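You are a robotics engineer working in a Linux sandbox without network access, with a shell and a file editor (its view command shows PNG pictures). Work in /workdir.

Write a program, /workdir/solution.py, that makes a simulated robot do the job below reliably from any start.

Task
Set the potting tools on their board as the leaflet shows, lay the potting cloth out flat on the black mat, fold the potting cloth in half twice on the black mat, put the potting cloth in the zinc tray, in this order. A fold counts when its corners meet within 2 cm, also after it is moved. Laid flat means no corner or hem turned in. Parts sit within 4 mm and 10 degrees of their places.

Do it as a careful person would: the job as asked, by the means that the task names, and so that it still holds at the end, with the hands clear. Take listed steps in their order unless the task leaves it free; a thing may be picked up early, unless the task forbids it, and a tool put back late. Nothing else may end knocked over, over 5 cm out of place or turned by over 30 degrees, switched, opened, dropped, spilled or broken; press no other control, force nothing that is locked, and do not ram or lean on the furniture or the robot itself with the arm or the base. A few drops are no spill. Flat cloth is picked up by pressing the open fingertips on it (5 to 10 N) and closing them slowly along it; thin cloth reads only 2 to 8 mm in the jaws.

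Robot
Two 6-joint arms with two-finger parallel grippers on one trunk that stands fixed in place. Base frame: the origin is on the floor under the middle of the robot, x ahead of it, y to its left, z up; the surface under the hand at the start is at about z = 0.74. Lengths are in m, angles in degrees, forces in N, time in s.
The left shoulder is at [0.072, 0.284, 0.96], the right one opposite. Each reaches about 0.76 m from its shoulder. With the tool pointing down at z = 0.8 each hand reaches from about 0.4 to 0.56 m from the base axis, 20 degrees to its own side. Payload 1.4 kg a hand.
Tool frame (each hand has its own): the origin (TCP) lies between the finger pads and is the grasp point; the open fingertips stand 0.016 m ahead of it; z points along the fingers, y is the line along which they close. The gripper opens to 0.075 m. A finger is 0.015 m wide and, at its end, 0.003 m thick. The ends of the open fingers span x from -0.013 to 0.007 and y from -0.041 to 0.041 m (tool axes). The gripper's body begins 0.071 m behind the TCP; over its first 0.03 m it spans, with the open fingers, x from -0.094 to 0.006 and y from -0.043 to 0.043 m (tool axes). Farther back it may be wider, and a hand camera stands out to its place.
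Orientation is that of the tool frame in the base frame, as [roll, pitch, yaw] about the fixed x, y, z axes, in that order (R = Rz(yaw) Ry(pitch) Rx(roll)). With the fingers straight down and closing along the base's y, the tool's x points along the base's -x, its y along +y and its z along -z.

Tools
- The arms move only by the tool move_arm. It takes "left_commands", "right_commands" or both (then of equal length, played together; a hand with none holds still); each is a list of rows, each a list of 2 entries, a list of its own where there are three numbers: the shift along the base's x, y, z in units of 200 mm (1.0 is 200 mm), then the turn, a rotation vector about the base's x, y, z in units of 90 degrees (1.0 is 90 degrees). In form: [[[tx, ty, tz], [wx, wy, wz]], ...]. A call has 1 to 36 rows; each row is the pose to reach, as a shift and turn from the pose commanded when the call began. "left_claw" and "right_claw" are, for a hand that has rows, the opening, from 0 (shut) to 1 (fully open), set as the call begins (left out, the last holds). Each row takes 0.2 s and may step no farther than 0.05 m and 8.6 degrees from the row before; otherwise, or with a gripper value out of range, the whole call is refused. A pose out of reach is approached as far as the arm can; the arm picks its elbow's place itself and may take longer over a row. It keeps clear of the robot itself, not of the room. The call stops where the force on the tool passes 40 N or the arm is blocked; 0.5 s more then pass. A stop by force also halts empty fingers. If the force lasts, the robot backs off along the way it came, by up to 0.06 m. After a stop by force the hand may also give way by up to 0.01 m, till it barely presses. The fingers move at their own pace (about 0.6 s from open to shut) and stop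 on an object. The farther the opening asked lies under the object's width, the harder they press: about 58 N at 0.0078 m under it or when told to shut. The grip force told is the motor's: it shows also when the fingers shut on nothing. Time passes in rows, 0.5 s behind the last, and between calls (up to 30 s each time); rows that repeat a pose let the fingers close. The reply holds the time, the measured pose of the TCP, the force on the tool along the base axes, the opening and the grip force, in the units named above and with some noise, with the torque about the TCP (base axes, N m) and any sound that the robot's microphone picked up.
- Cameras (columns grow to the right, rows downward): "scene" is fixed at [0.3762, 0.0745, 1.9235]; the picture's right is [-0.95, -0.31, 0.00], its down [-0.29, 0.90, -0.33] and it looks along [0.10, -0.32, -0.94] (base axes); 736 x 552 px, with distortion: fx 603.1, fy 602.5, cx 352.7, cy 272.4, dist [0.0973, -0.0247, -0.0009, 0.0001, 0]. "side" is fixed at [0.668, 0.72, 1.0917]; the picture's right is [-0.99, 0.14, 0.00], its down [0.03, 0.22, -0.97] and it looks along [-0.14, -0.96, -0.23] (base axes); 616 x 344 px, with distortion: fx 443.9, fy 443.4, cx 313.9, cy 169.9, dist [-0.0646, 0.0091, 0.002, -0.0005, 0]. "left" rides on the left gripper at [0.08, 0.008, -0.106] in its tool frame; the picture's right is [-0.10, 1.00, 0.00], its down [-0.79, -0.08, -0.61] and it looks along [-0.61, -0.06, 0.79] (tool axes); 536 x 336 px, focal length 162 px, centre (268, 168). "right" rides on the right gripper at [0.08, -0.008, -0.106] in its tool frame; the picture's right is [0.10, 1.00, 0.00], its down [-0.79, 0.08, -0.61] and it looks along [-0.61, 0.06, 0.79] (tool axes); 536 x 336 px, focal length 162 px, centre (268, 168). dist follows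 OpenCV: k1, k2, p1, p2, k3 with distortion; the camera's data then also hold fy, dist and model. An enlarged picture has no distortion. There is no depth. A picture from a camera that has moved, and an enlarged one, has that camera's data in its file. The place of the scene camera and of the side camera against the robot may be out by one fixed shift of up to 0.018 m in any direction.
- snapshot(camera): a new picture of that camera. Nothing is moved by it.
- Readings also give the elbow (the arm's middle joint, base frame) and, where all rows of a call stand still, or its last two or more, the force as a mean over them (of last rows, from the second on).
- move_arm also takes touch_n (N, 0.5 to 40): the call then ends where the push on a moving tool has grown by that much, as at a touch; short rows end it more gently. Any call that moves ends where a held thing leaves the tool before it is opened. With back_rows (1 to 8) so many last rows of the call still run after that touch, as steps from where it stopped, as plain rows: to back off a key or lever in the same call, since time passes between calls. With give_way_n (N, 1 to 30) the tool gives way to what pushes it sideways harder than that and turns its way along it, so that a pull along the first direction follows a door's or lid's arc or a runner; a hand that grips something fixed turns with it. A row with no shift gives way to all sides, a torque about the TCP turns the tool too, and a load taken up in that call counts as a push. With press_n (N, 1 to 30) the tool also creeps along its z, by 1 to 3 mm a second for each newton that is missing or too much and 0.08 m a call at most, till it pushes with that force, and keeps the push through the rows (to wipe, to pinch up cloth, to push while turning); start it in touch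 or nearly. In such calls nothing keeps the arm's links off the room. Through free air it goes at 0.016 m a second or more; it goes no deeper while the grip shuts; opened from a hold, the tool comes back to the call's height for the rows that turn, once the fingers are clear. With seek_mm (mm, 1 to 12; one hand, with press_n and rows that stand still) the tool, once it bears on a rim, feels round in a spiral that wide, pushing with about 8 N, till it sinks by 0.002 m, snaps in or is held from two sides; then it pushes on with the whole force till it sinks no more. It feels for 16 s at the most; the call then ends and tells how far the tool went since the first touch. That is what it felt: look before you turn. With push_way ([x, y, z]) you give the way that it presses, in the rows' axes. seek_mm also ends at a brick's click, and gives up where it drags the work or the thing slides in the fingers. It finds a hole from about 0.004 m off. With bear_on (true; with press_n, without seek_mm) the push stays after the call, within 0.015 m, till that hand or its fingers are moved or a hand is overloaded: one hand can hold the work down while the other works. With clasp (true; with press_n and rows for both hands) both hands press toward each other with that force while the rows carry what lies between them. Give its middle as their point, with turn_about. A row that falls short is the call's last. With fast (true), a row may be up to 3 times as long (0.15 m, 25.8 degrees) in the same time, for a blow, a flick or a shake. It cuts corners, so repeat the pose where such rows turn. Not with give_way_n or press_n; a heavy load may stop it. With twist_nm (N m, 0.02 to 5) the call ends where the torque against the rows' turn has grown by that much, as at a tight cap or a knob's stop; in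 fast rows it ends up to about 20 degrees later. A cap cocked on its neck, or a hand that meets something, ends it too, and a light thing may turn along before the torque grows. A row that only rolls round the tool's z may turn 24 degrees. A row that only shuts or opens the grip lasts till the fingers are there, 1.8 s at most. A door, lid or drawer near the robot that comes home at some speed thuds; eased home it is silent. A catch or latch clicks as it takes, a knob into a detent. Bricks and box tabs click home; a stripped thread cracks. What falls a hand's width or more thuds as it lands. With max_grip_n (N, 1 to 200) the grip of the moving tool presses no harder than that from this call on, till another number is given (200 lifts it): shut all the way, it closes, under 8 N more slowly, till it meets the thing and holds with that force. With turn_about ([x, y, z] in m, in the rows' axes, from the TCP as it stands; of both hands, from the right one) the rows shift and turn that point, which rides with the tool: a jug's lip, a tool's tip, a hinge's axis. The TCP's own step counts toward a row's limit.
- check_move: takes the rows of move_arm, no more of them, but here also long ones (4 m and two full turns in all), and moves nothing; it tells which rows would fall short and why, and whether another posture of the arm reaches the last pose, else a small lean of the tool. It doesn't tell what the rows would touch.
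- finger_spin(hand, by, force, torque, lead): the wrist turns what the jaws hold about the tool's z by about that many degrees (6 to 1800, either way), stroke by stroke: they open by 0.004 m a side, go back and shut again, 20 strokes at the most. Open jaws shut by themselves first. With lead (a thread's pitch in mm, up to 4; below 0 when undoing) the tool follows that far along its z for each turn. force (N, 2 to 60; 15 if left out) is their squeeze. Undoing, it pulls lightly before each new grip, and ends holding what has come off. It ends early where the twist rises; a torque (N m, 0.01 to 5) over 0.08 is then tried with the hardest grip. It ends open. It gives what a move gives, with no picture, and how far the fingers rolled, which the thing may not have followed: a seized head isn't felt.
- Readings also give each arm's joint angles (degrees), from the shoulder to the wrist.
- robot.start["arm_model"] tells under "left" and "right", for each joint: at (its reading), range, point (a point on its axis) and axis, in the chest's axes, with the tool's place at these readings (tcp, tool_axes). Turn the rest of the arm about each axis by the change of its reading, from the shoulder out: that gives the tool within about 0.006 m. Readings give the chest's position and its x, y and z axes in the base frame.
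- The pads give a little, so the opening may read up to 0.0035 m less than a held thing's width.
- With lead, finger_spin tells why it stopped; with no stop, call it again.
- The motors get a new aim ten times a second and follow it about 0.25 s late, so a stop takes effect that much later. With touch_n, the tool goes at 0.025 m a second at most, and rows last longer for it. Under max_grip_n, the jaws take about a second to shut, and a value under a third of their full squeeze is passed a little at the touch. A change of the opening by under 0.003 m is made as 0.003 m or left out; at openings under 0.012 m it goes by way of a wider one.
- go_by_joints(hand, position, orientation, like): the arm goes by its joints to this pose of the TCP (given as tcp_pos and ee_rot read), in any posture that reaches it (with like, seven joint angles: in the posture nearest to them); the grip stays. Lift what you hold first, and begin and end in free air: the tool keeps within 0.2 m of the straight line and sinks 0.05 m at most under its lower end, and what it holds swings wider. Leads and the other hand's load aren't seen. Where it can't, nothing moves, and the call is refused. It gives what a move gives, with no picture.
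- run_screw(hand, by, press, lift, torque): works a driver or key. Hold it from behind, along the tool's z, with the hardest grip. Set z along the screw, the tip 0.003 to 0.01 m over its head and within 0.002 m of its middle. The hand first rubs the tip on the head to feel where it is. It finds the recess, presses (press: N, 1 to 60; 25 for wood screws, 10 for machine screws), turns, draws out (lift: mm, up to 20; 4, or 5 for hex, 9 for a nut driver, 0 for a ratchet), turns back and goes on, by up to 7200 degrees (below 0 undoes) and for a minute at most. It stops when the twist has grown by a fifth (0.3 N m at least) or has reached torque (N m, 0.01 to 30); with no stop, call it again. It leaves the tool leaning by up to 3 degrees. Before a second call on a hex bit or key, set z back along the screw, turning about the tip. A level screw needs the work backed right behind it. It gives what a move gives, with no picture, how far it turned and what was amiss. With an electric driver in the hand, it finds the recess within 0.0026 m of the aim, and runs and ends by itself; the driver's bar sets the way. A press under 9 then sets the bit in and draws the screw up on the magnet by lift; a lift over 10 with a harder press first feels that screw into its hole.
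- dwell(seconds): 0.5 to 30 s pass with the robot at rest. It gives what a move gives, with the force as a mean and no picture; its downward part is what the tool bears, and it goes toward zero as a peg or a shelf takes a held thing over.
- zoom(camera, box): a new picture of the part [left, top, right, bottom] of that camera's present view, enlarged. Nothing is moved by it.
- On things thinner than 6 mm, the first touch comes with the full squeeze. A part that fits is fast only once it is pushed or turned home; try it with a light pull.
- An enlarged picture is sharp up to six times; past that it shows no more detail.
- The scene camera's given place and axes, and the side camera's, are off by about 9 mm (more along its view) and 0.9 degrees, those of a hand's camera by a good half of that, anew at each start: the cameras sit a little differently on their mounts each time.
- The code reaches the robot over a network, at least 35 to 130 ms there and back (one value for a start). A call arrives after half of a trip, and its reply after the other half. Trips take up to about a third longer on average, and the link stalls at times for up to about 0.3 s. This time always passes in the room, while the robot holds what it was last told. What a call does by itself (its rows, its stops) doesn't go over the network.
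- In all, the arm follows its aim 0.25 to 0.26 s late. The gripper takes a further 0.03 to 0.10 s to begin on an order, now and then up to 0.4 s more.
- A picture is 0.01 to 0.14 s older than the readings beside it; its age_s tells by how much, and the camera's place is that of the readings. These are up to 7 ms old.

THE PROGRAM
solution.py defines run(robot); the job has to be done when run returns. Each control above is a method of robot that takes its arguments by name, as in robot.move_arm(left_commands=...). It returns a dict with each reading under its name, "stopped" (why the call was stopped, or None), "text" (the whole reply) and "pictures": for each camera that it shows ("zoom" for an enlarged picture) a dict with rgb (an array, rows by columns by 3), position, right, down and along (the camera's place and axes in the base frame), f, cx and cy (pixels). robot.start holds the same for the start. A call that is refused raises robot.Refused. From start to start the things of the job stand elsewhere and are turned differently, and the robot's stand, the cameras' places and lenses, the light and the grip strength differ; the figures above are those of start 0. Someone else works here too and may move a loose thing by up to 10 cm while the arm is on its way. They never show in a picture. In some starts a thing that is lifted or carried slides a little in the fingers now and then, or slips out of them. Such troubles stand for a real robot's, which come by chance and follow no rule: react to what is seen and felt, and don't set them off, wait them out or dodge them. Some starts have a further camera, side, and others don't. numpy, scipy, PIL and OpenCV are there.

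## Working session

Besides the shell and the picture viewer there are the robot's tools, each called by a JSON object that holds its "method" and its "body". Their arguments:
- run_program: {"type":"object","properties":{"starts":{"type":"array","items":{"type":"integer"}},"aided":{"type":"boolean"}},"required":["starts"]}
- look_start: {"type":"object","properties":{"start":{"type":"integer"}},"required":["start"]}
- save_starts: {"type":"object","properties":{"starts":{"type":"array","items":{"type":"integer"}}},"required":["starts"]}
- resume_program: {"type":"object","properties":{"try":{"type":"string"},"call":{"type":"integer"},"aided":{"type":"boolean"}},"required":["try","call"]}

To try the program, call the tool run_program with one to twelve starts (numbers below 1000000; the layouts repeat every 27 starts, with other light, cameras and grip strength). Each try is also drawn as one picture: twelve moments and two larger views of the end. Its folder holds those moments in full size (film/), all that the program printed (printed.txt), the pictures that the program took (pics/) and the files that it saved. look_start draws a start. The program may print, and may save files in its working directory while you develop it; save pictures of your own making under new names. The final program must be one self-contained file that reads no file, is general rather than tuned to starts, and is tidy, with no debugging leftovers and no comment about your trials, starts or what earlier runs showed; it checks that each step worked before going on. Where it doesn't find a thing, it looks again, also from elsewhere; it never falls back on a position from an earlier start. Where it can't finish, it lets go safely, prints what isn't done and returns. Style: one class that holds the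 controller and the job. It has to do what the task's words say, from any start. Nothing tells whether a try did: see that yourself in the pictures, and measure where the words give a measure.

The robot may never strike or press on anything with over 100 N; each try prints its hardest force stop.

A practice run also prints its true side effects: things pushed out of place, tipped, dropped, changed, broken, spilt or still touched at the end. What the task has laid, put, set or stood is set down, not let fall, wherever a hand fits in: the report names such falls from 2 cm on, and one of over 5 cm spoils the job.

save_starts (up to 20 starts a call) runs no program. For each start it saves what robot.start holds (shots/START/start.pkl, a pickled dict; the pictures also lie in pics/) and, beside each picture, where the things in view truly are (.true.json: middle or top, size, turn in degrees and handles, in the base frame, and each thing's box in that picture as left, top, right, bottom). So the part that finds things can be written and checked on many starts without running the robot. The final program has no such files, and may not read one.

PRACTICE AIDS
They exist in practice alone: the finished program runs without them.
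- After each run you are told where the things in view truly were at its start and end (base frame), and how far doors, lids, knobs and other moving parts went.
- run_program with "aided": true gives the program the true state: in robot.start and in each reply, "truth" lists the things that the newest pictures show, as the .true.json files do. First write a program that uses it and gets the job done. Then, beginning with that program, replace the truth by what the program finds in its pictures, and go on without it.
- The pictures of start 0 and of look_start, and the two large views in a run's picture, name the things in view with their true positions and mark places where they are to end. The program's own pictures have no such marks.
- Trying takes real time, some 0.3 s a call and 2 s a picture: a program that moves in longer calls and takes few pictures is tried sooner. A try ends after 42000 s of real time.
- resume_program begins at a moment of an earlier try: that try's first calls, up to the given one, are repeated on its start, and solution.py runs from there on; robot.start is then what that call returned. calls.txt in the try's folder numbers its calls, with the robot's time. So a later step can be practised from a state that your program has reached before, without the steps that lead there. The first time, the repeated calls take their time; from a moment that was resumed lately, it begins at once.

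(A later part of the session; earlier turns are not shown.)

```bash
cd /workdir && cut -c1-200 runs/052_start21/dev.txt | grep -vE "shift|again|share" ; python fmon.py 052_start21 4 420
```

```text
restored /workdir/runs/045_start21/ck_719.pkl 0.000531662479035585
   stroke left [ 64. 113.   0.] 27 [[3, -1, 5], [2, 0, 3], [70, 103, 3]]
   fold: grip 72 mid [0.415 0.174] way 162 [ 0.8 -3.9  3.8] tilt [30, 30]
order [3, 2, 1, 0]
open hand left
   pinch left lean 28 0.0045 [[2, 0, 6], [1, 1, 4], [-3, 1, 4]]
   pinch right lean 24 0.0039 [[0, 1, 4], [1, -1, 2], [0, 0, 2]]
   lift s -134 z 14 [0, 0] [[-165 94 11] [-164 95 3] [165 93 9] [162 92 9]] MAX 8 [4.5, 3.9]
   roll0 s -278 z 141 [34, 31] [[-45 91 13] [-41 94 1] [63 91 8] [61 91 9]] MAX 13 [4.4, 3.7]
   roll1 s -259 z 146 [27, 27] [[-62 93 12] [-55 96 1] [42 95 6] [40 95 7]] MAX 13 [4.4, 3.7]
   roll2 s -239 z 150 [27, 23] [[-63 89 13] [-55 92 1] [22 93 5] [20 92 6]] MAX 87 [4.4, 3.7]
   roll3 s -221 z 155 [20, 19] [[-51 100 11] [-42 102 1] [21 102 3] [19 101 5]] MAX 73 [4.4, 3.7]
   roll4 s -198 z 158 [19, 19] [[-53 84 12] [-45 86 1] [8 91 1] [8 90 3]] MAX 63 [4.4, 3.7]
   roll5 s -179 z 164 [13, 19] [[-41 97 11] [-34 98 1] [3 100 8] [18 94 2]] MAX 61 [4.3, 3.7]
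   roll6 s -158 z 165 [12, 20] [[-56 85 12] [-50 87 1] [-13 93 5] [-10 93 4]] MAX 48 [4.3, 3.7]
   roll7 s -138 z 171 [12, 19] [[-34 87 8] [-22 91 1] [1 88 1] [9 92 3]] MAX 44 [4.3, 3.7]
   roll8 s -119 z 174 [12, 20] [[-34 89 9] [-22 93 2] [14 88 4] [19 94 6]] MAX 54 [4.3, 3.7]
   roll9 s -99 z 177 [13, 19] [[-29 84 9] [-15 89 3] [24 89 7] [27 95 9]] MAX 58 [4.3, 3.7]
   roll mid s -19 z 95 [7, 15] [[-93 90 20] [-90 84 6] [-79 94 1] [-59 95 1]] MAX 39 [4.3, 3.7]
   roll END s 49 z 15 [9, 15] [[-163 91 9] [-154 90 2] [-146 96 1] [-128 97 1]] MAX 36 [4.3, 3.7]
   R1 hang s -201 z 199 [29, 22] [[-35 94 41] [-22 91 29] [10 93 32] [9 90 31]] MAX 47 [4.3, 3.5]
   R1 splay s -192 z 78 [14, 13] [[-37 84 1] [-24 73 3] [7 95 1] [25 91 1]] MAX 64 [4.3, 3.4]
   S85 hang s -298 z 194 [60, 69] [[-39 84 42] [-30 77 26] [8 89 27] [9 92 29]] MAX 52 [4.1, 3.2]
   S85 1 s -199 z 143 [59, 69] [[-68 84 14] [-74 77 1] [-58 92 1] [-41 94 1]] MAX 37 [4.1, 3.2]
   S85 2 s -97 z 125 [57, 69] [[-87 85 14] [-95 78 1] [-82 94 1] [-67 95 1]] MAX 33 [4.1, 3.2]
   S85 END s 16 z 16 [40, 28] [[-167 84 15] [-177 79 7] [-167 93 1] [-155 94 1]] MAX 27 [4.1, 3.2]
   S55 hang s -299 z 193 [61, 55] [[-37 92 42] [-28 87 26] [3 92 29] [6 97 27]] MAX 47 [4.0, 3.2]
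   S55 1 s -198 z 151 [54, 54] [[-55 89 16] [-58 85 1] [-49 95 1] [-33 96 1]] MAX 28 [4.0, 3.1]
   S55 2 s -98 z 132 [54, 54] [[-81 88 16] [-90 83 1] [-82 93 1] [-66 95 1]] MAX 26 [4.0, 3.1]
   S55 END s 16 z 16 [41, 28] [[-168 85 13] [-178 81 6] [-170 91 1] [-158 93 1]] MAX 23 [4.1, 3.2]
   S15 hang s -301 z 193 [44, 30] [[-18 100 39] [-6 100 27] [31 99 33] [34 104 33]] MAX 54 [4.0, 3.1]
   S15 1 s -199 z 152 [22, 16] [[-69 82 13] [-68 84 1] [-46 92 1] [-32 93 1]] MAX 41 [3.9, 3.1]
   S15 2 s -101 z 135 [7, 0] [[-76 91 12] [-77 91 2] [-56 99 1] [-43 100 1]] MAX 35 [3.9, 3.1]
   S15 END s 16 z 15 [0, 0] [[-167 89 12] [-170 90 3] [-149 99 1] [-141 100 1]] MAX 31 [3.9, 3.1]
real {'snapshot': 24, 'zoom': 13, 'go_by_joints': 17, 'move_arm': 364, 'move_armP': 55} cpu 11
13
```

View /workdir/tmp/m.png

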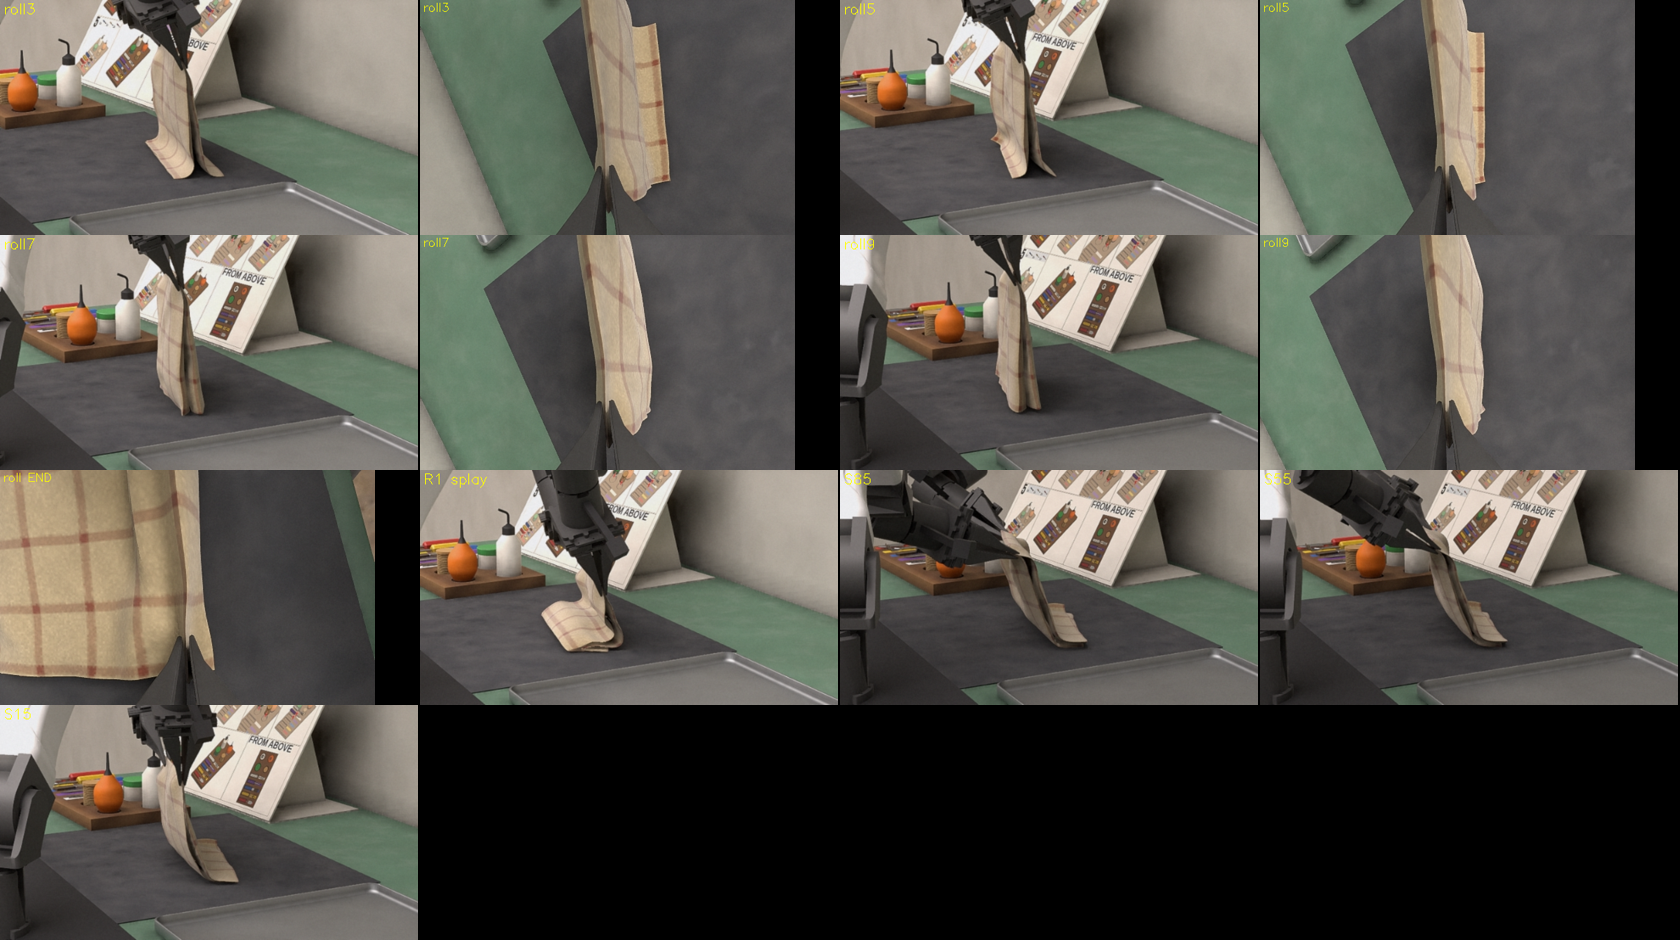

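```bash
cd /workdir
grep -n "PLATFORM\|TRAY_RIM\|TRAY_HALF =\|MAT_HALF =" src/[a-f]*.py | head; grep -n "def table_frame" -A10 src/*.py; cat tr.py; python - <<'E'
from tr import *
import numpy as np,math
for i in range(27):
    t={x['name']:x for x in truth(i)} if isinstance(truth(i),list) else truth(i)
    m=t.get('black mat');z=t.get('zinc tray') or t.get('kit tray')
    if not m: print(i,'none');continue
    c=np.array(m['top'][:2]);yaw=math.radians(((m['yaw']+45)%90)-45);u=np.array([math.cos(yaw),math.sin(yaw)]);v=np.array([-u[1],u[0]])
    e=c-.237*u
    ex=[e[0]+(y-e[1])/v[1]*v[0] for y in (-.1,0,.1,.2,.3)]
    zc=np.array((z.get('centre') or z.get('top'))[:2]) if z else None
    print(i,c,round(math.degrees(yaw)),'edge x',np.round(ex,3),'tray',zc,z and z['yaw'])
E
```

```text
src/b_vision.py:210:MAT_HALF = np.array([0.225, 0.225])
src/b_vision.py:211:TRAY_HALF, TRAY_RIM = np.array([0.16, 0.145]), 0.012
src/c_body.py:5:PLATFORM = (np.array([0.04, 0.0, 0.83]), np.array([0.12, 0.43, 0.032]))
src/g_arms.py:241:    def table_frame(self):
src/g_arms.py-242-        """The mat's pose turned so that its x points from the robot toward the back of the table."""
src/g_arms.py-243-        across = unit(self.board[:2, 3] - self.tray[:2, 3])
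src/g_arms.py-244-        yaw = heading(self.mat[:, 0])
src/g_arms.py-245-        yaw += round(wrap(heading(across) - math.pi / 2 - yaw) / (math.pi / 2)) * math.pi / 2
src/g_arms.py-246-        return flat_pose(*self.mat[:3, 3], yaw)
src/g_arms.py-247-
src/g_arms.py-248-    def fit_arms(self, sightings, tips):
src/g_arms.py-249-        """Fits both arms' errors and the place of the surveyed table to the hand cameras' poses and fingertip pixels."""
src/g_arms.py-250-        size = len(ERROR_SPREAD)
src/g_arms.py-251-        spread = np.r_[ERROR_SPREAD, ERROR_SPREAD, 0.025, 0.025, 0.02]
import json,pickle,glob,numpy as np
def truth(i):
    T={}
    for f in glob.glob(f'/workdir/shots/{i}/pics/*.true.json'):
        for t in json.load(open(f))['things']:
            if t['name'] not in T or 'scene' in f: T[t['name']]=t
    return T
def start(i): return pickle.load(open(f'/workdir/shots/{i}/start.pkl','rb'))
0 [ 0.379 -0.308] -45 edge x [0.252 0.352 0.452 0.552 0.652] tray [ 0.211 -0.738] -42.0
1 [0.436 0.1  ] 0 edge x [0.199 0.199 0.199 0.199 0.199] tray [ 0.518 -0.319] -103.0
2 [0.386 0.15 ] 0 edge x [0.149 0.149 0.149 0.149 0.149] tray [ 0.518 -0.252] 67.0
3 [0.386 0.15 ] 0 edge x [0.149 0.149 0.149 0.149 0.149] tray [ 0.523 -0.2  ] 105.0
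4 [0.536 0.1  ] 0 edge x [0.299 0.299 0.299 0.299 0.299] tray [ 0.523 -0.235] -166.0
5 [0.386 0.05 ] 0 edge x [0.149 0.149 0.149 0.149 0.149] tray [ 0.501 -0.342] 136.0
6 [0.379 0.308] -45 edge x [-0.364 -0.264 -0.164 -0.064  0.036] tray [0.547 0.042] -133.0
7 [0.486 0.15 ] 0 edge x [0.249 0.249 0.249 0.249 0.249] tray [ 0.474 -0.309] -16.0
8 [0.379 0.238] -45 edge x [-0.294 -0.194 -0.094  0.006  0.106] tray [ 0.58  -0.048] -54.0
9 [0.486 0.15 ] 0 edge x [0.249 0.249 0.249 0.249 0.249] tray [ 0.482 -0.306] -17.0
10 none
11 [0.436 0.1  ] 0 edge x [0.199 0.199 0.199 0.199 0.199] tray [ 0.53  -0.301] 50.0
12 [0.436 0.1  ] 0 edge x [0.199 0.199 0.199 0.199 0.199] tray [ 0.457 -0.287] 147.0
13 [0.436 0.   ] 0 edge x [0.199 0.199 0.199 0.199 0.199] tray [ 0.436 -0.349] -110.0
14 [ 0.486 -0.05 ] 0 edge x [0.249 0.249 0.249 0.249 0.249] tray [ 0.509 -0.488] 158.0
15 [0.486 0.15 ] 0 edge x [0.249 0.249 0.249 0.249 0.249] tray [ 0.51  -0.271] -43.0
16 [ 0.386 -0.05 ] 0 edge x [0.149 0.149 0.149 0.149 0.149] tray [ 0.389 -0.489] 64.0
17 [ 0.486 -0.05 ] 0 edge x [0.249 0.249 0.249 0.249 0.249] tray [ 0.548 -0.494] 13.0
18 [0.386 0.15 ] 0 edge x [0.149 0.149 0.149 0.149 0.149] tray [ 0.373 -0.324] -1.0
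19 [0.486 0.05 ] 0 edge x [0.249 0.249 0.249 0.249 0.249] tray [ 0.564 -0.324] -31.0
20 [ 0.386 -0.05 ] 0 edge x [0.149 0.149 0.149 0.149 0.149] tray [ 0.553 -0.374] 93.0
21 [0.436 0.2  ] 0 edge x [0.199 0.199 0.199 0.199 0.199] tray [ 0.468 -0.203] 0.0
22 [0.486 0.05 ] 0 edge x [0.249 0.249 0.249 0.249 0.249] tray [ 0.525 -0.286] -9.0
23 [0.436 0.1  ] 0 edge x [0.199 0.199 0.199 0.199 0.199] tray [ 0.523 -0.361] -95.0
24 [0.386 0.15 ] 0 edge x [0.149 0.149 0.149 0.149 0.149] tray [ 0.453 -0.297] 96.0
25 [0.386 0.25 ] 0 edge x [0.149 0.149 0.149 0.149 0.149] tray [ 0.552 -0.166] 34.0
26 [0.486 0.   ] 0 edge x [0.249 0.249 0.249 0.249 0.249] tray [ 0.469 -0.432] -102.0
```

```bash
cd /workdir && cat >> exp/qlib.py <<'E'
    def pose(s,h,a,z,t=30,w=0,e=0,dz=0,tc=None,yo=0,yc=0,lo=0,lc=0,f=0):
        p,g=s.p,s.g;o=h==s.open;out=lift_to(SIDE[h]*g.u,0.);way=lift_to(p.way,0.);k=.5 if o else -.5
        R=turn(math.radians(lo if o else lc)*np.cross(UP,out))@s.poses[h][:3,:3]
        R=turn(math.radians(t if o or tc is None else tc)*np.cross(UP,way))@R
        R=turn(math.radians(yo if o else yc)*np.cross(out,way))@R
        return tip_poses(R[None],np.r_[s.end+(a+k*f)*p.way+w*SIDE[s.open]*g.u,MAT_Z+z+k*dz]+out*(g.reach+e))[0]
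    def raw(s,route,step=.03,**kw):
        j=s.j;plans={h:[] for h in HANDS}
        for r in route:
            k={**kw,**(r[2] if len(r)>2 else {})}
            for h in HANDS:
                key='tc' if h!=s.open and k.get('tc') is not None else 't'
                t0=k.get(key,30)
                for d in sorted(range(-60,61,4),key=abs):
                    T=s.pose(h,r[0],r[1],**{**k,key:t0+d});sl,room=j.pose_quality(h,T[None],.01,skip=('table',OTHER[h]))
                    if sl[0]>.05 and room[0]>.008: break
                else: return log('no pose',h,r,k)
                plans[h].append(T)
        ap=j.arms_apart({h:np.array(plans[h]) for h in HANDS}).min()
        if ap<.012: return log('crowded',ap,kw)
        j.follow(plans,step,free=False);return True
E
cat > exp/q9.py <<'E'
def run(robot):
    j=restore(robot)
    guarded(body,j);times(j)
def body(j):
    s=Lay(j,lambda way:5*way[0])
    for _ in range(2):
        j.pinch(s.at,FOLD_GAP,.012,.004);s.rel('lift')
        if min(map(j.gap,HANDS))>=.003: break
        j.let_go(HANDS,FOLD_GAP);s=Lay(j,lambda way:5*way[0])
    s.go([((s.g.middle-s.end)@s.p.way,.2,0,(s.g.middle-s.end)@s.g.u)])
    for k in ({},dict(t=10),dict(t=60),dict(t=60,tc=10),dict(t=10,tc=60),{},dict(e=-.01),dict(e=.005),dict(dz=.025),dict(dz=-.025),dict(yo=25),dict(yo=-25),dict(yc=25),dict(yc=-25),{},dict(lo=15),dict(lo=-15),dict(lc=15),dict(lc=-15),dict(lo=15,lc=15),{}):
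        if s.raw([(-.2,.2)],**k): j.robot.dwell(seconds=.7);s.rel(str(k))
    for k in ({},dict(dz=.02),dict(dz=-.02),dict(step=.05)):
        k=dict(t=55,**k);e=dict(dz=0,t=42)
        s.raw([(-.1,.21),(-.3,.195)],**k)
        s.raw([(-.295,.175),(-.1,.135)],**k);s.rel(str(k))
        s.raw([(-.05,.094),(0,.035,e),(.02,.012,e)],**k);s.rel(' END')
E
./mk.sh clib ilib plib qlib q9 && python -c "import ast;ast.parse(open('solution.py').read())"
```

```text
(no output)
```

{"method": "resume_program", "body": {"try": "045_start21", "call": 719, "aided": true}}

```text
start 21: the program ran to its end; ended at 1288 s after 115 calls; force stops 0; side effects: potting cloth is still touched; picture: runs/053_start21/film.png
truly, at the start (base frame, m): tool board middle [0.483, 0.59, 0.751], turned -177.0 degrees; red mini spade middle [0.523, -0.248, 0.753], turned 90.0 degrees; yellow mini rake middle [0.361, -0.25, 0.754], turned 90.0 degrees; blue mini brush middle [0.577, -0.25, 0.753], turned 90.0 degrees; purple mini dibber middle [0.415, -0.25, 0.753], turned 90.0 degrees; white mini fork middle [0.469, -0.248, 0.753], turned 90.0 degrees; squeeze bottle middle [0.505, -0.118, 0.807], turned 0.0 degrees; air blower middle [0.579, -0.117, 0.8], turned 0.0 degrees; sealed powder tub middle [0.431, -0.118, 0.767], turned 0.0 degrees; twine spool middle [0.357, -0.119, 0.769], turned 0.0 degrees; potting cloth middle [0.398, 0.185, 0.767], its own corners [[0.29, 0.256, 0.743], [0.379, 0.18, 0.743], [0.498, 0.078, 0.743], [0.345, 0.243, 0.762]], 19% lying open; black mat top [0.436, 0.2, 0.742], turned -90.0 degrees; kit tray top [0.468, -0.203, 0.744], turned 0.0 degrees; zinc tray middle [0.468, -0.203, 0.748], turned 0.0 degrees
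truly, at the end (base frame, m): tool board middle [0.483, 0.589, 0.751], turned -177.0 degrees; red mini spade middle [0.478, 0.738, 0.763], turned -177.0 degrees; yellow mini rake middle [0.482, 0.7, 0.765], turned -176.0 degrees; blue mini brush middle [0.486, 0.659, 0.764], turned -176.0 degrees; purple mini dibber middle [0.488, 0.622, 0.764], turned -177.0 degrees; white mini fork middle [0.489, 0.579, 0.764], turned -177.0 degrees; squeeze bottle middle [0.533, 0.458, 0.813], turned -176.0 degrees; air blower middle [0.448, 0.451, 0.806], turned -176.0 degrees; sealed powder tub middle [0.529, 0.526, 0.773], turned -175.0 degrees; twine spool middle [0.446, 0.521, 0.774], turned -177.0 degrees; potting cloth middle [0.405, 0.18, 0.747], its own corners [[0.505, 0.245, 0.743], [0.512, 0.242, 0.743], [0.522, 0.231, 0.747], [0.515, 0.234, 0.756]], 26% lying open; black mat top [0.436, 0.2, 0.742], turned -90.0 degrees; kit tray top [0.468, -0.203, 0.744], turned 0.0 degrees; zinc tray middle [0.468, -0.203, 0.748], turned 0.0 degrees
```

```bash
cd /workdir && cut -c1-200 runs/053_start21/dev.txt | grep -vE "shift|again|share"
```

```text
restored /workdir/runs/045_start21/ck_719.pkl 0.000531662479035585
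   stroke left [ 64. 113.   0.] 27 [[2, -1, 5], [2, -1, 4], [69, 104, 3]]
   tray moved [0. 0.]
   fold: grip 73 mid [0.415 0.174] way 163 [ 0.8 -3.9  3.8] tilt [30, 30]
order [3, 2, 1, 0]
open hand left
   pinch left lean 28 0.0044 [[3, -1, 6], [3, 0, 4], [-2, -1, 4]]
   pinch right lean 24 0.0035 [[0, 0, 4], [0, -2, 2], [1, -1, 2]]
   lift s -136 z 16 [0, 0] [[-165 94 12] [-163 95 3] [168 91 9] [165 90 9]] MAX 9 [4.4, 3.5]
   {} s -197 z 199 [29, 28] [[-23 92 38] [-8 92 29] [21 91 31] [25 96 36]] MAX 49 [4.2, 3.5]
   {'t': 10} s -202 z 203 [18, 22] [[-29 88 38] [-15 92 30] [19 87 31] [21 93 36]] MAX 52 [4.2, 3.5]
   {'t': 60} s -198 z 195 [58, 58] [[-33 84 40] [-19 82 26] [10 82 25] [13 91 28]] MAX 49 [4.1, 3.4]
   {'t': 60, 'tc': 10} s -202 z 201 [59, 23] [[-29 82 39] [-15 80 25] [11 73 24] [14 79 27]] MAX 46 [4.1, 3.3]
   {'t': 10, 'tc': 60} s -198 z 200 [18, 59] [[-26 77 35] [-13 80 26] [21 82 29] [26 93 36]] MAX 55 [3.9, 3.3]
   {} s -200 z 197 [29, 30] [[-23 82 30] [-10 86 20] [17 80 21] [20 89 26]] MAX 45 [3.9, 3.2]
   {'e': -0.01} s -199 z 198 [29, 29] [[-25 88 36] [-10 89 24] [26 84 28] [30 91 34]] MAX 56 [3.9, 3.2]
   {'e': 0.005} s -198 z 202 [29, 30] [[-24 82 36] [-10 85 26] [21 80 29] [24 87 33]] MAX 49 [3.9, 3.2]
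   {'dz': 0.025} s -199 z 199 [29, 29] [[-26 111 54] [-8 115 41] [27 109 44] [32 117 53]] MAX 60 [3.9, 3.2]
   {'dz': -0.025} s -200 z 200 [29, 30] [[-21 63 24] [-9 69 17] [15 62 17] [17 71 22]] MAX 40 [3.9, 3.2]
   {'yo': 25} s -199 z 198 [37, 30] [[-18 88 33] [-3 90 23] [25 83 27] [28 89 32]] MAX 47 [3.9, 3.2]
   {'yo': -25} s -199 z 198 [31, 29] [[-46 81 46] [-31 89 29] [9 91 28] [10 99 32]] MAX 62 [3.9, 3.2]
   {'yc': 25} s -199 z 196 [30, 56] [[-29 83 34] [-15 87 23] [17 86 26] [21 97 33]] MAX 53 [3.9, 3.1]
   {'yc': -25} s -200 z 198 [29, 17] [[-24 82 32] [-10 84 21] [19 81 24] [23 90 29]] MAX 48 [3.9, 3.1]
   {} s -199 z 197 [29, 29] [[-27 85 32] [-14 88 21] [17 83 24] [21 92 29]] MAX 50 [3.9, 3.1]
   {'lo': 15} s -198 z 197 [29, 29] [[-26 90 40] [-8 89 24] [22 89 28] [25 97 35]] MAX 52 [3.9, 3.1]
crowded 0.006332929587240129 {'lo': -15}
   {'lc': 15} s -200 z 202 [30, 30] [[-30 88 40] [-16 91 29] [13 87 31] [15 94 35]] MAX 46 [3.9, 3.1]
   {'lc': -15} s -199 z 198 [30, 45] [[-27 88 39] [-13 89 28] [19 90 30] [23 100 38]] MAX 52 [3.9, 3.1]
   {'lo': 15, 'lc': 15} s -200 z 199 [29, 30] [[-24 85 39] [-8 81 24] [18 80 27] [20 88 33]] MAX 45 [3.9, 3.1]
   {} s -200 z 200 [30, 29] [[-25 88 36] [-11 91 25] [18 87 27] [20 96 33]] MAX 47 [3.9, 3.1]
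   {'t': 55} s -98 z 130 [54, 54] [[-91 81 14] [-96 77 2] [-84 85 1] [-73 88 1]] MAX 26 [3.9, 3.1]
    END s 16 z 17 [43, 31] [[-167 91 14] [-174 89 4] [-159 97 1] [-152 98 1]] MAX 24 [3.9, 3.2]
   {'t': 55, 'dz': 0.02} s -97 z 132 [54, 54] [[-73 105 16] [-78 105 1] [-61 114 1] [-50 116 1]] MAX 29 [3.9, 3.1]
    END s 14 z 18 [44, 31] [[-163 95 14] [-171 95 5] [-156 104 1] [-147 107 1]] MAX 28 [3.9, 3.2]
   {'t': 55, 'dz': -0.02} s -97 z 131 [54, 54] [[-100 66 12] [-99 65 7] [-93 69 1] [-84 72 1]] MAX 20 [3.9, 3.0]
    END s 17 z 16 [43, 31] [[-170 88 13] [-172 90 7] [-166 93 1] [-158 95 1]] MAX 19 [3.9, 3.1]
   {'t': 55, 'step': 0.05} s -98 z 131 [54, 54] [[-92 82 15] [-98 82 4] [-84 90 1] [-75 93 1]] MAX 25 [3.9, 3.1]
    END s 15 z 16 [43, 31] [[-169 90 14] [-177 89 5] [-164 97 1] [-156 98 1]] MAX 22 [3.9, 3.2]
real {'snapshot': 25, 'zoom': 2, 'go_by_joints': 22, 'move_arm': 611, 'move_armP': 57, 'dwell': 186} cpu 7
```

```bash
cd /workdir
cat > exp/q10.py <<'E'
def run(robot):
    j=restore(robot)
    guarded(body,j);times(j)
def body(j):
    s=Lay(j,lambda way:5*way[0])
    for _ in range(2):
        j.pinch(s.at,FOLD_GAP,.012,.004);s.rel('lift')
        if min(map(j.gap,HANDS))>=.003: break
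        j.let_go(HANDS,FOLD_GAP);s=Lay(j,lambda way:5*way[0])
    s.go([((s.g.middle-s.end)@s.p.way,.2,0,(s.g.middle-s.end)@s.g.u)])
    for t,dz,run in ((55,-.035,.2),(55,-.05,.2),(55,-.07,.2),(25,-.035,.2),(25,-.05,.2),(55,-.035,.08),(55,-.05,.08),(25,-.05,.08),(5,-.05,.08)):
        e=math.sqrt(s.g.reach**2-dz**2/4)-s.g.reach;k=dict(t=t,dz=dz,e=e);fin=dict(dz=0,e=0,t=min(t,42));up=-.36*dz;a=-.1-run
        s.raw([(-.1,.21+up),(a-.005,.195+up)],**k);s.rel('%d %.3f %.2f hang'%(t,dz,run))
        s.raw([(a,.175+up),(-.1,.135+up/2)],**k);s.rel('  ramp')
        s.raw([(-.05,.094,dict(dz=dz*.7,e=e/2)),(0,.035,fin),(.02,.012,fin)],**k);s.rel('  END')
E
./mk.sh clib ilib plib qlib q10 && python -c "import ast;ast.parse(open('solution.py').read())"
```

```text
(no output)
```

{"method": "resume_program", "body": {"try": "045_start21", "call": 719, "aided": true}}

```text
start 21: the program ran to its end; ended at 1269 s after 88 calls; force stops 0; side effects: potting cloth is still touched; picture: runs/054_start21/film.png
truly, at the start (base frame, m): tool board middle [0.483, 0.59, 0.751], turned -177.0 degrees; red mini spade middle [0.523, -0.248, 0.753], turned 90.0 degrees; yellow mini rake middle [0.361, -0.25, 0.754], turned 90.0 degrees; blue mini brush middle [0.577, -0.25, 0.753], turned 90.0 degrees; purple mini dibber middle [0.415, -0.25, 0.753], turned 90.0 degrees; white mini fork middle [0.469, -0.248, 0.753], turned 90.0 degrees; squeeze bottle middle [0.505, -0.118, 0.807], turned 0.0 degrees; air blower middle [0.579, -0.117, 0.8], turned 0.0 degrees; sealed powder tub middle [0.431, -0.118, 0.767], turned 0.0 degrees; twine spool middle [0.357, -0.119, 0.769], turned 0.0 degrees; potting cloth middle [0.398, 0.185, 0.767], its own corners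 [[0.29, 0.256, 0.743], [0.379, 0.18, 0.743], [0.498, 0.078, 0.743], [0.345, 0.243, 0.762]], 19% lying open; black mat top [0.436, 0.2, 0.742], turned -90.0 degrees; kit tray top [0.468, -0.203, 0.744], turned 0.0 degrees; zinc tray middle [0.468, -0.203, 0.748], turned 0.0 degrees
truly, at the end (base frame, m): tool board middle [0.483, 0.589, 0.751], turned -177.0 degrees; red mini spade middle [0.478, 0.738, 0.763], turned -177.0 degrees; yellow mini rake middle [0.482, 0.7, 0.765], turned -176.0 degrees; blue mini brush middle [0.486, 0.659, 0.764], turned -176.0 degrees; purple mini dibber middle [0.488, 0.622, 0.764], turned -177.0 degrees; white mini fork middle [0.489, 0.579, 0.764], turned -177.0 degrees; squeeze bottle middle [0.533, 0.458, 0.813], turned -176.0 degrees; air blower middle [0.448, 0.451, 0.806], turned -176.0 degrees; sealed powder tub middle [0.529, 0.526, 0.773], turned -175.0 degrees; twine spool middle [0.446, 0.521, 0.774], turned -177.0 degrees; potting cloth middle [0.419, 0.13, 0.747], its own corners [[0.514, 0.186, 0.743], [0.509, 0.162, 0.743], [0.538, 0.176, 0.748], [0.539, 0.175, 0.749]], 24% lying open; black mat top [0.436, 0.2, 0.742], turned -90.0 degrees; kit tray top [0.468, -0.203, 0.744], turned 0.0 degrees; zinc tray middle [0.468, -0.203, 0.748], turned 0.0 degrees
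```

```bash
cd /workdir && cut -c1-200 runs/054_start21/dev.txt | grep -vE "shift|again|share"
```

```text
restored /workdir/runs/045_start21/ck_719.pkl 0.000531662479035585
   stroke left [ 64. 113.   0.] 27 [[2, 0, 5], [2, 0, 3], [72, 110, 3]]
   fold: grip 74 mid [0.443 0.132] way 164 [ 0.8 -3.9  4.3] tilt [30, 30]
order [3, 2, 1, 0]
open hand left
   pinch left lean 28 0.0045 [[3, 0, 6], [3, 1, 4], [0, 0, 4]]
   pinch right lean 24 0.0035 [[2, 2, 4], [2, 1, 3], [0, 2, 3]]
   lift s -101 z 15 [0, 0] [[-166 90 12] [-165 91 3] [166 93 9] [161 92 9]] MAX 9 [4.5, 3.5]
   55 -0.035 0.20 hang s -304 z 206 [55, 54] [[-19 60 35] [-7 58 25] [19 56 25] [21 66 28]] MAX 42 [4.2, 3.4]
     ramp s -96 z 136 [54, 53] [[-93 62 9] [-93 57 5] [-89 60 1] [-74 65 1]] MAX 21 [4.2, 3.4]
     END s 19 z 15 [43, 38] [[-171 87 14] [-174 85 7] [-175 88 1] [-160 90 1]] MAX 17 [4.2, 3.4]
   55 -0.050 0.20 hang s -304 z 212 [55, 54] [[-23 49 37] [-14 47 27] [6 43 25] [5 54 30]] MAX 33 [4.2, 3.4]
     ramp s -95 z 138 [54, 53] [[-97 36 9] [-93 35 7] [-90 33 1] [-71 44 1]] MAX 28 [4.2, 3.4]
     END s 18 z 17 [43, 39] [[-172 73 12] [-173 72 6] [-175 67 1] [-155 74 1]] MAX 21 [4.2, 3.4]
   55 -0.070 0.20 hang s -305 z 221 [55, 54] [[-18 26 41] [-11 25 33] [13 17 32] [16 34 37]] MAX 36 [4.2, 3.2]
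     ramp s -96 z 143 [54, 53] [[-91 18 10] [-89 19 5] [-90 7 1] [-68 30 1]] MAX 32 [4.2, 3.1]
     END s 19 z 17 [42, 39] [[-169 62 10] [-167 62 6] [-171 50 1] [-154 63 1]] MAX 21 [4.2, 3.2]
   25 -0.035 0.20 hang s -302 z 202 [47, 43] [[-28 60 28] [-19 59 19] [2 53 19] [5 67 22]] MAX 35 [4.1, 3.1]
     ramp s -98 z 140 [24, 24] [[-91 60 9] [-90 58 7] [-83 59 1] [-67 65 1]] MAX 26 [4.1, 3.0]
     END s 19 z 17 [26, 25] [[-174 81 12] [-175 81 8] [-173 80 1] [-157 85 1]] MAX 20 [4.1, 3.1]
   25 -0.050 0.20 hang s -303 z 208 [47, 47] [[-26 44 30] [-16 43 21] [6 35 20] [9 53 26]] MAX 37 [4.0, 3.0]
     ramp s -99 z 141 [24, 24] [[-85 40 10] [-84 39 8] [-85 33 1] [-63 50 1]] MAX 27 [4.0, 3.0]
     END s 19 z 17 [26, 24] [[-175 71 10] [-174 70 8] [-176 64 1] [-156 75 1]] MAX 23 [4.0, 3.0]
   55 -0.035 0.08 hang s -183 z 207 [55, 54] [[-23 60 35] [-17 58 24] [4 54 25] [7 67 28]] MAX 33 [3.9, 3.0]
     ramp s -96 z 137 [54, 53] [[-105 47 8] [-101 46 6] [-93 46 1] [-77 57 1]] MAX 30 [3.9, 3.0]
     END s 19 z 16 [43, 38] [[-172 82 13] [-176 80 8] [-174 77 1] [-157 84 1]] MAX 20 [4.0, 3.0]
   55 -0.050 0.08 hang s -184 z 211 [55, 54] [[-16 50 35] [-9 47 25] [14 42 26] [15 58 29]] MAX 34 [3.9, 3.0]
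     ramp s -96 z 141 [54, 53] [[-91 37 8] [-87 35 6] [-67 20 1] [-68 45 1]] MAX 31 [3.9, 3.0]
     END s 19 z 17 [43, 39] [[-172 71 10] [-173 68 7] [-155 50 1] [-154 74 1]] MAX 29 [3.9, 3.0]
   25 -0.050 0.08 hang s -185 z 212 [25, 25] [[-3 41 26] [7 42 20] [29 26 32] [31 51 31]] MAX 37 [3.9, 3.0]
     ramp s -97 z 140 [24, 24] [[-98 38 5] [-91 40 4] [-62 24 1] [-62 47 1]] MAX 38 [3.9, 3.0]
     END s 19 z 18 [26, 25] [[-173 72 12] [-175 71 6] [-153 51 1] [-152 73 1]] MAX 31 [3.9, 3.0]
   5 -0.050 0.08 hang s -184 z 206 [17, 22] [[-20 53 22] [-9 59 15] [9 46 20] [11 66 25]] MAX 34 [3.9, 3.0]
     ramp s -101 z 141 [5, 5] [[-95 37 6] [-89 39 5] [-59 25 1] [-58 49 1]] MAX 39 [3.9, 3.0]
     END s 17 z 18 [6, 4] [[-175 69 7] [-173 70 6] [-149 49 1] [-148 73 1]] MAX 33 [3.9, 3.0]
real {'snapshot': 21, 'zoom': 2, 'go_by_joints': 16, 'move_arm': 563, 'move_armP': 65} cpu 6
```

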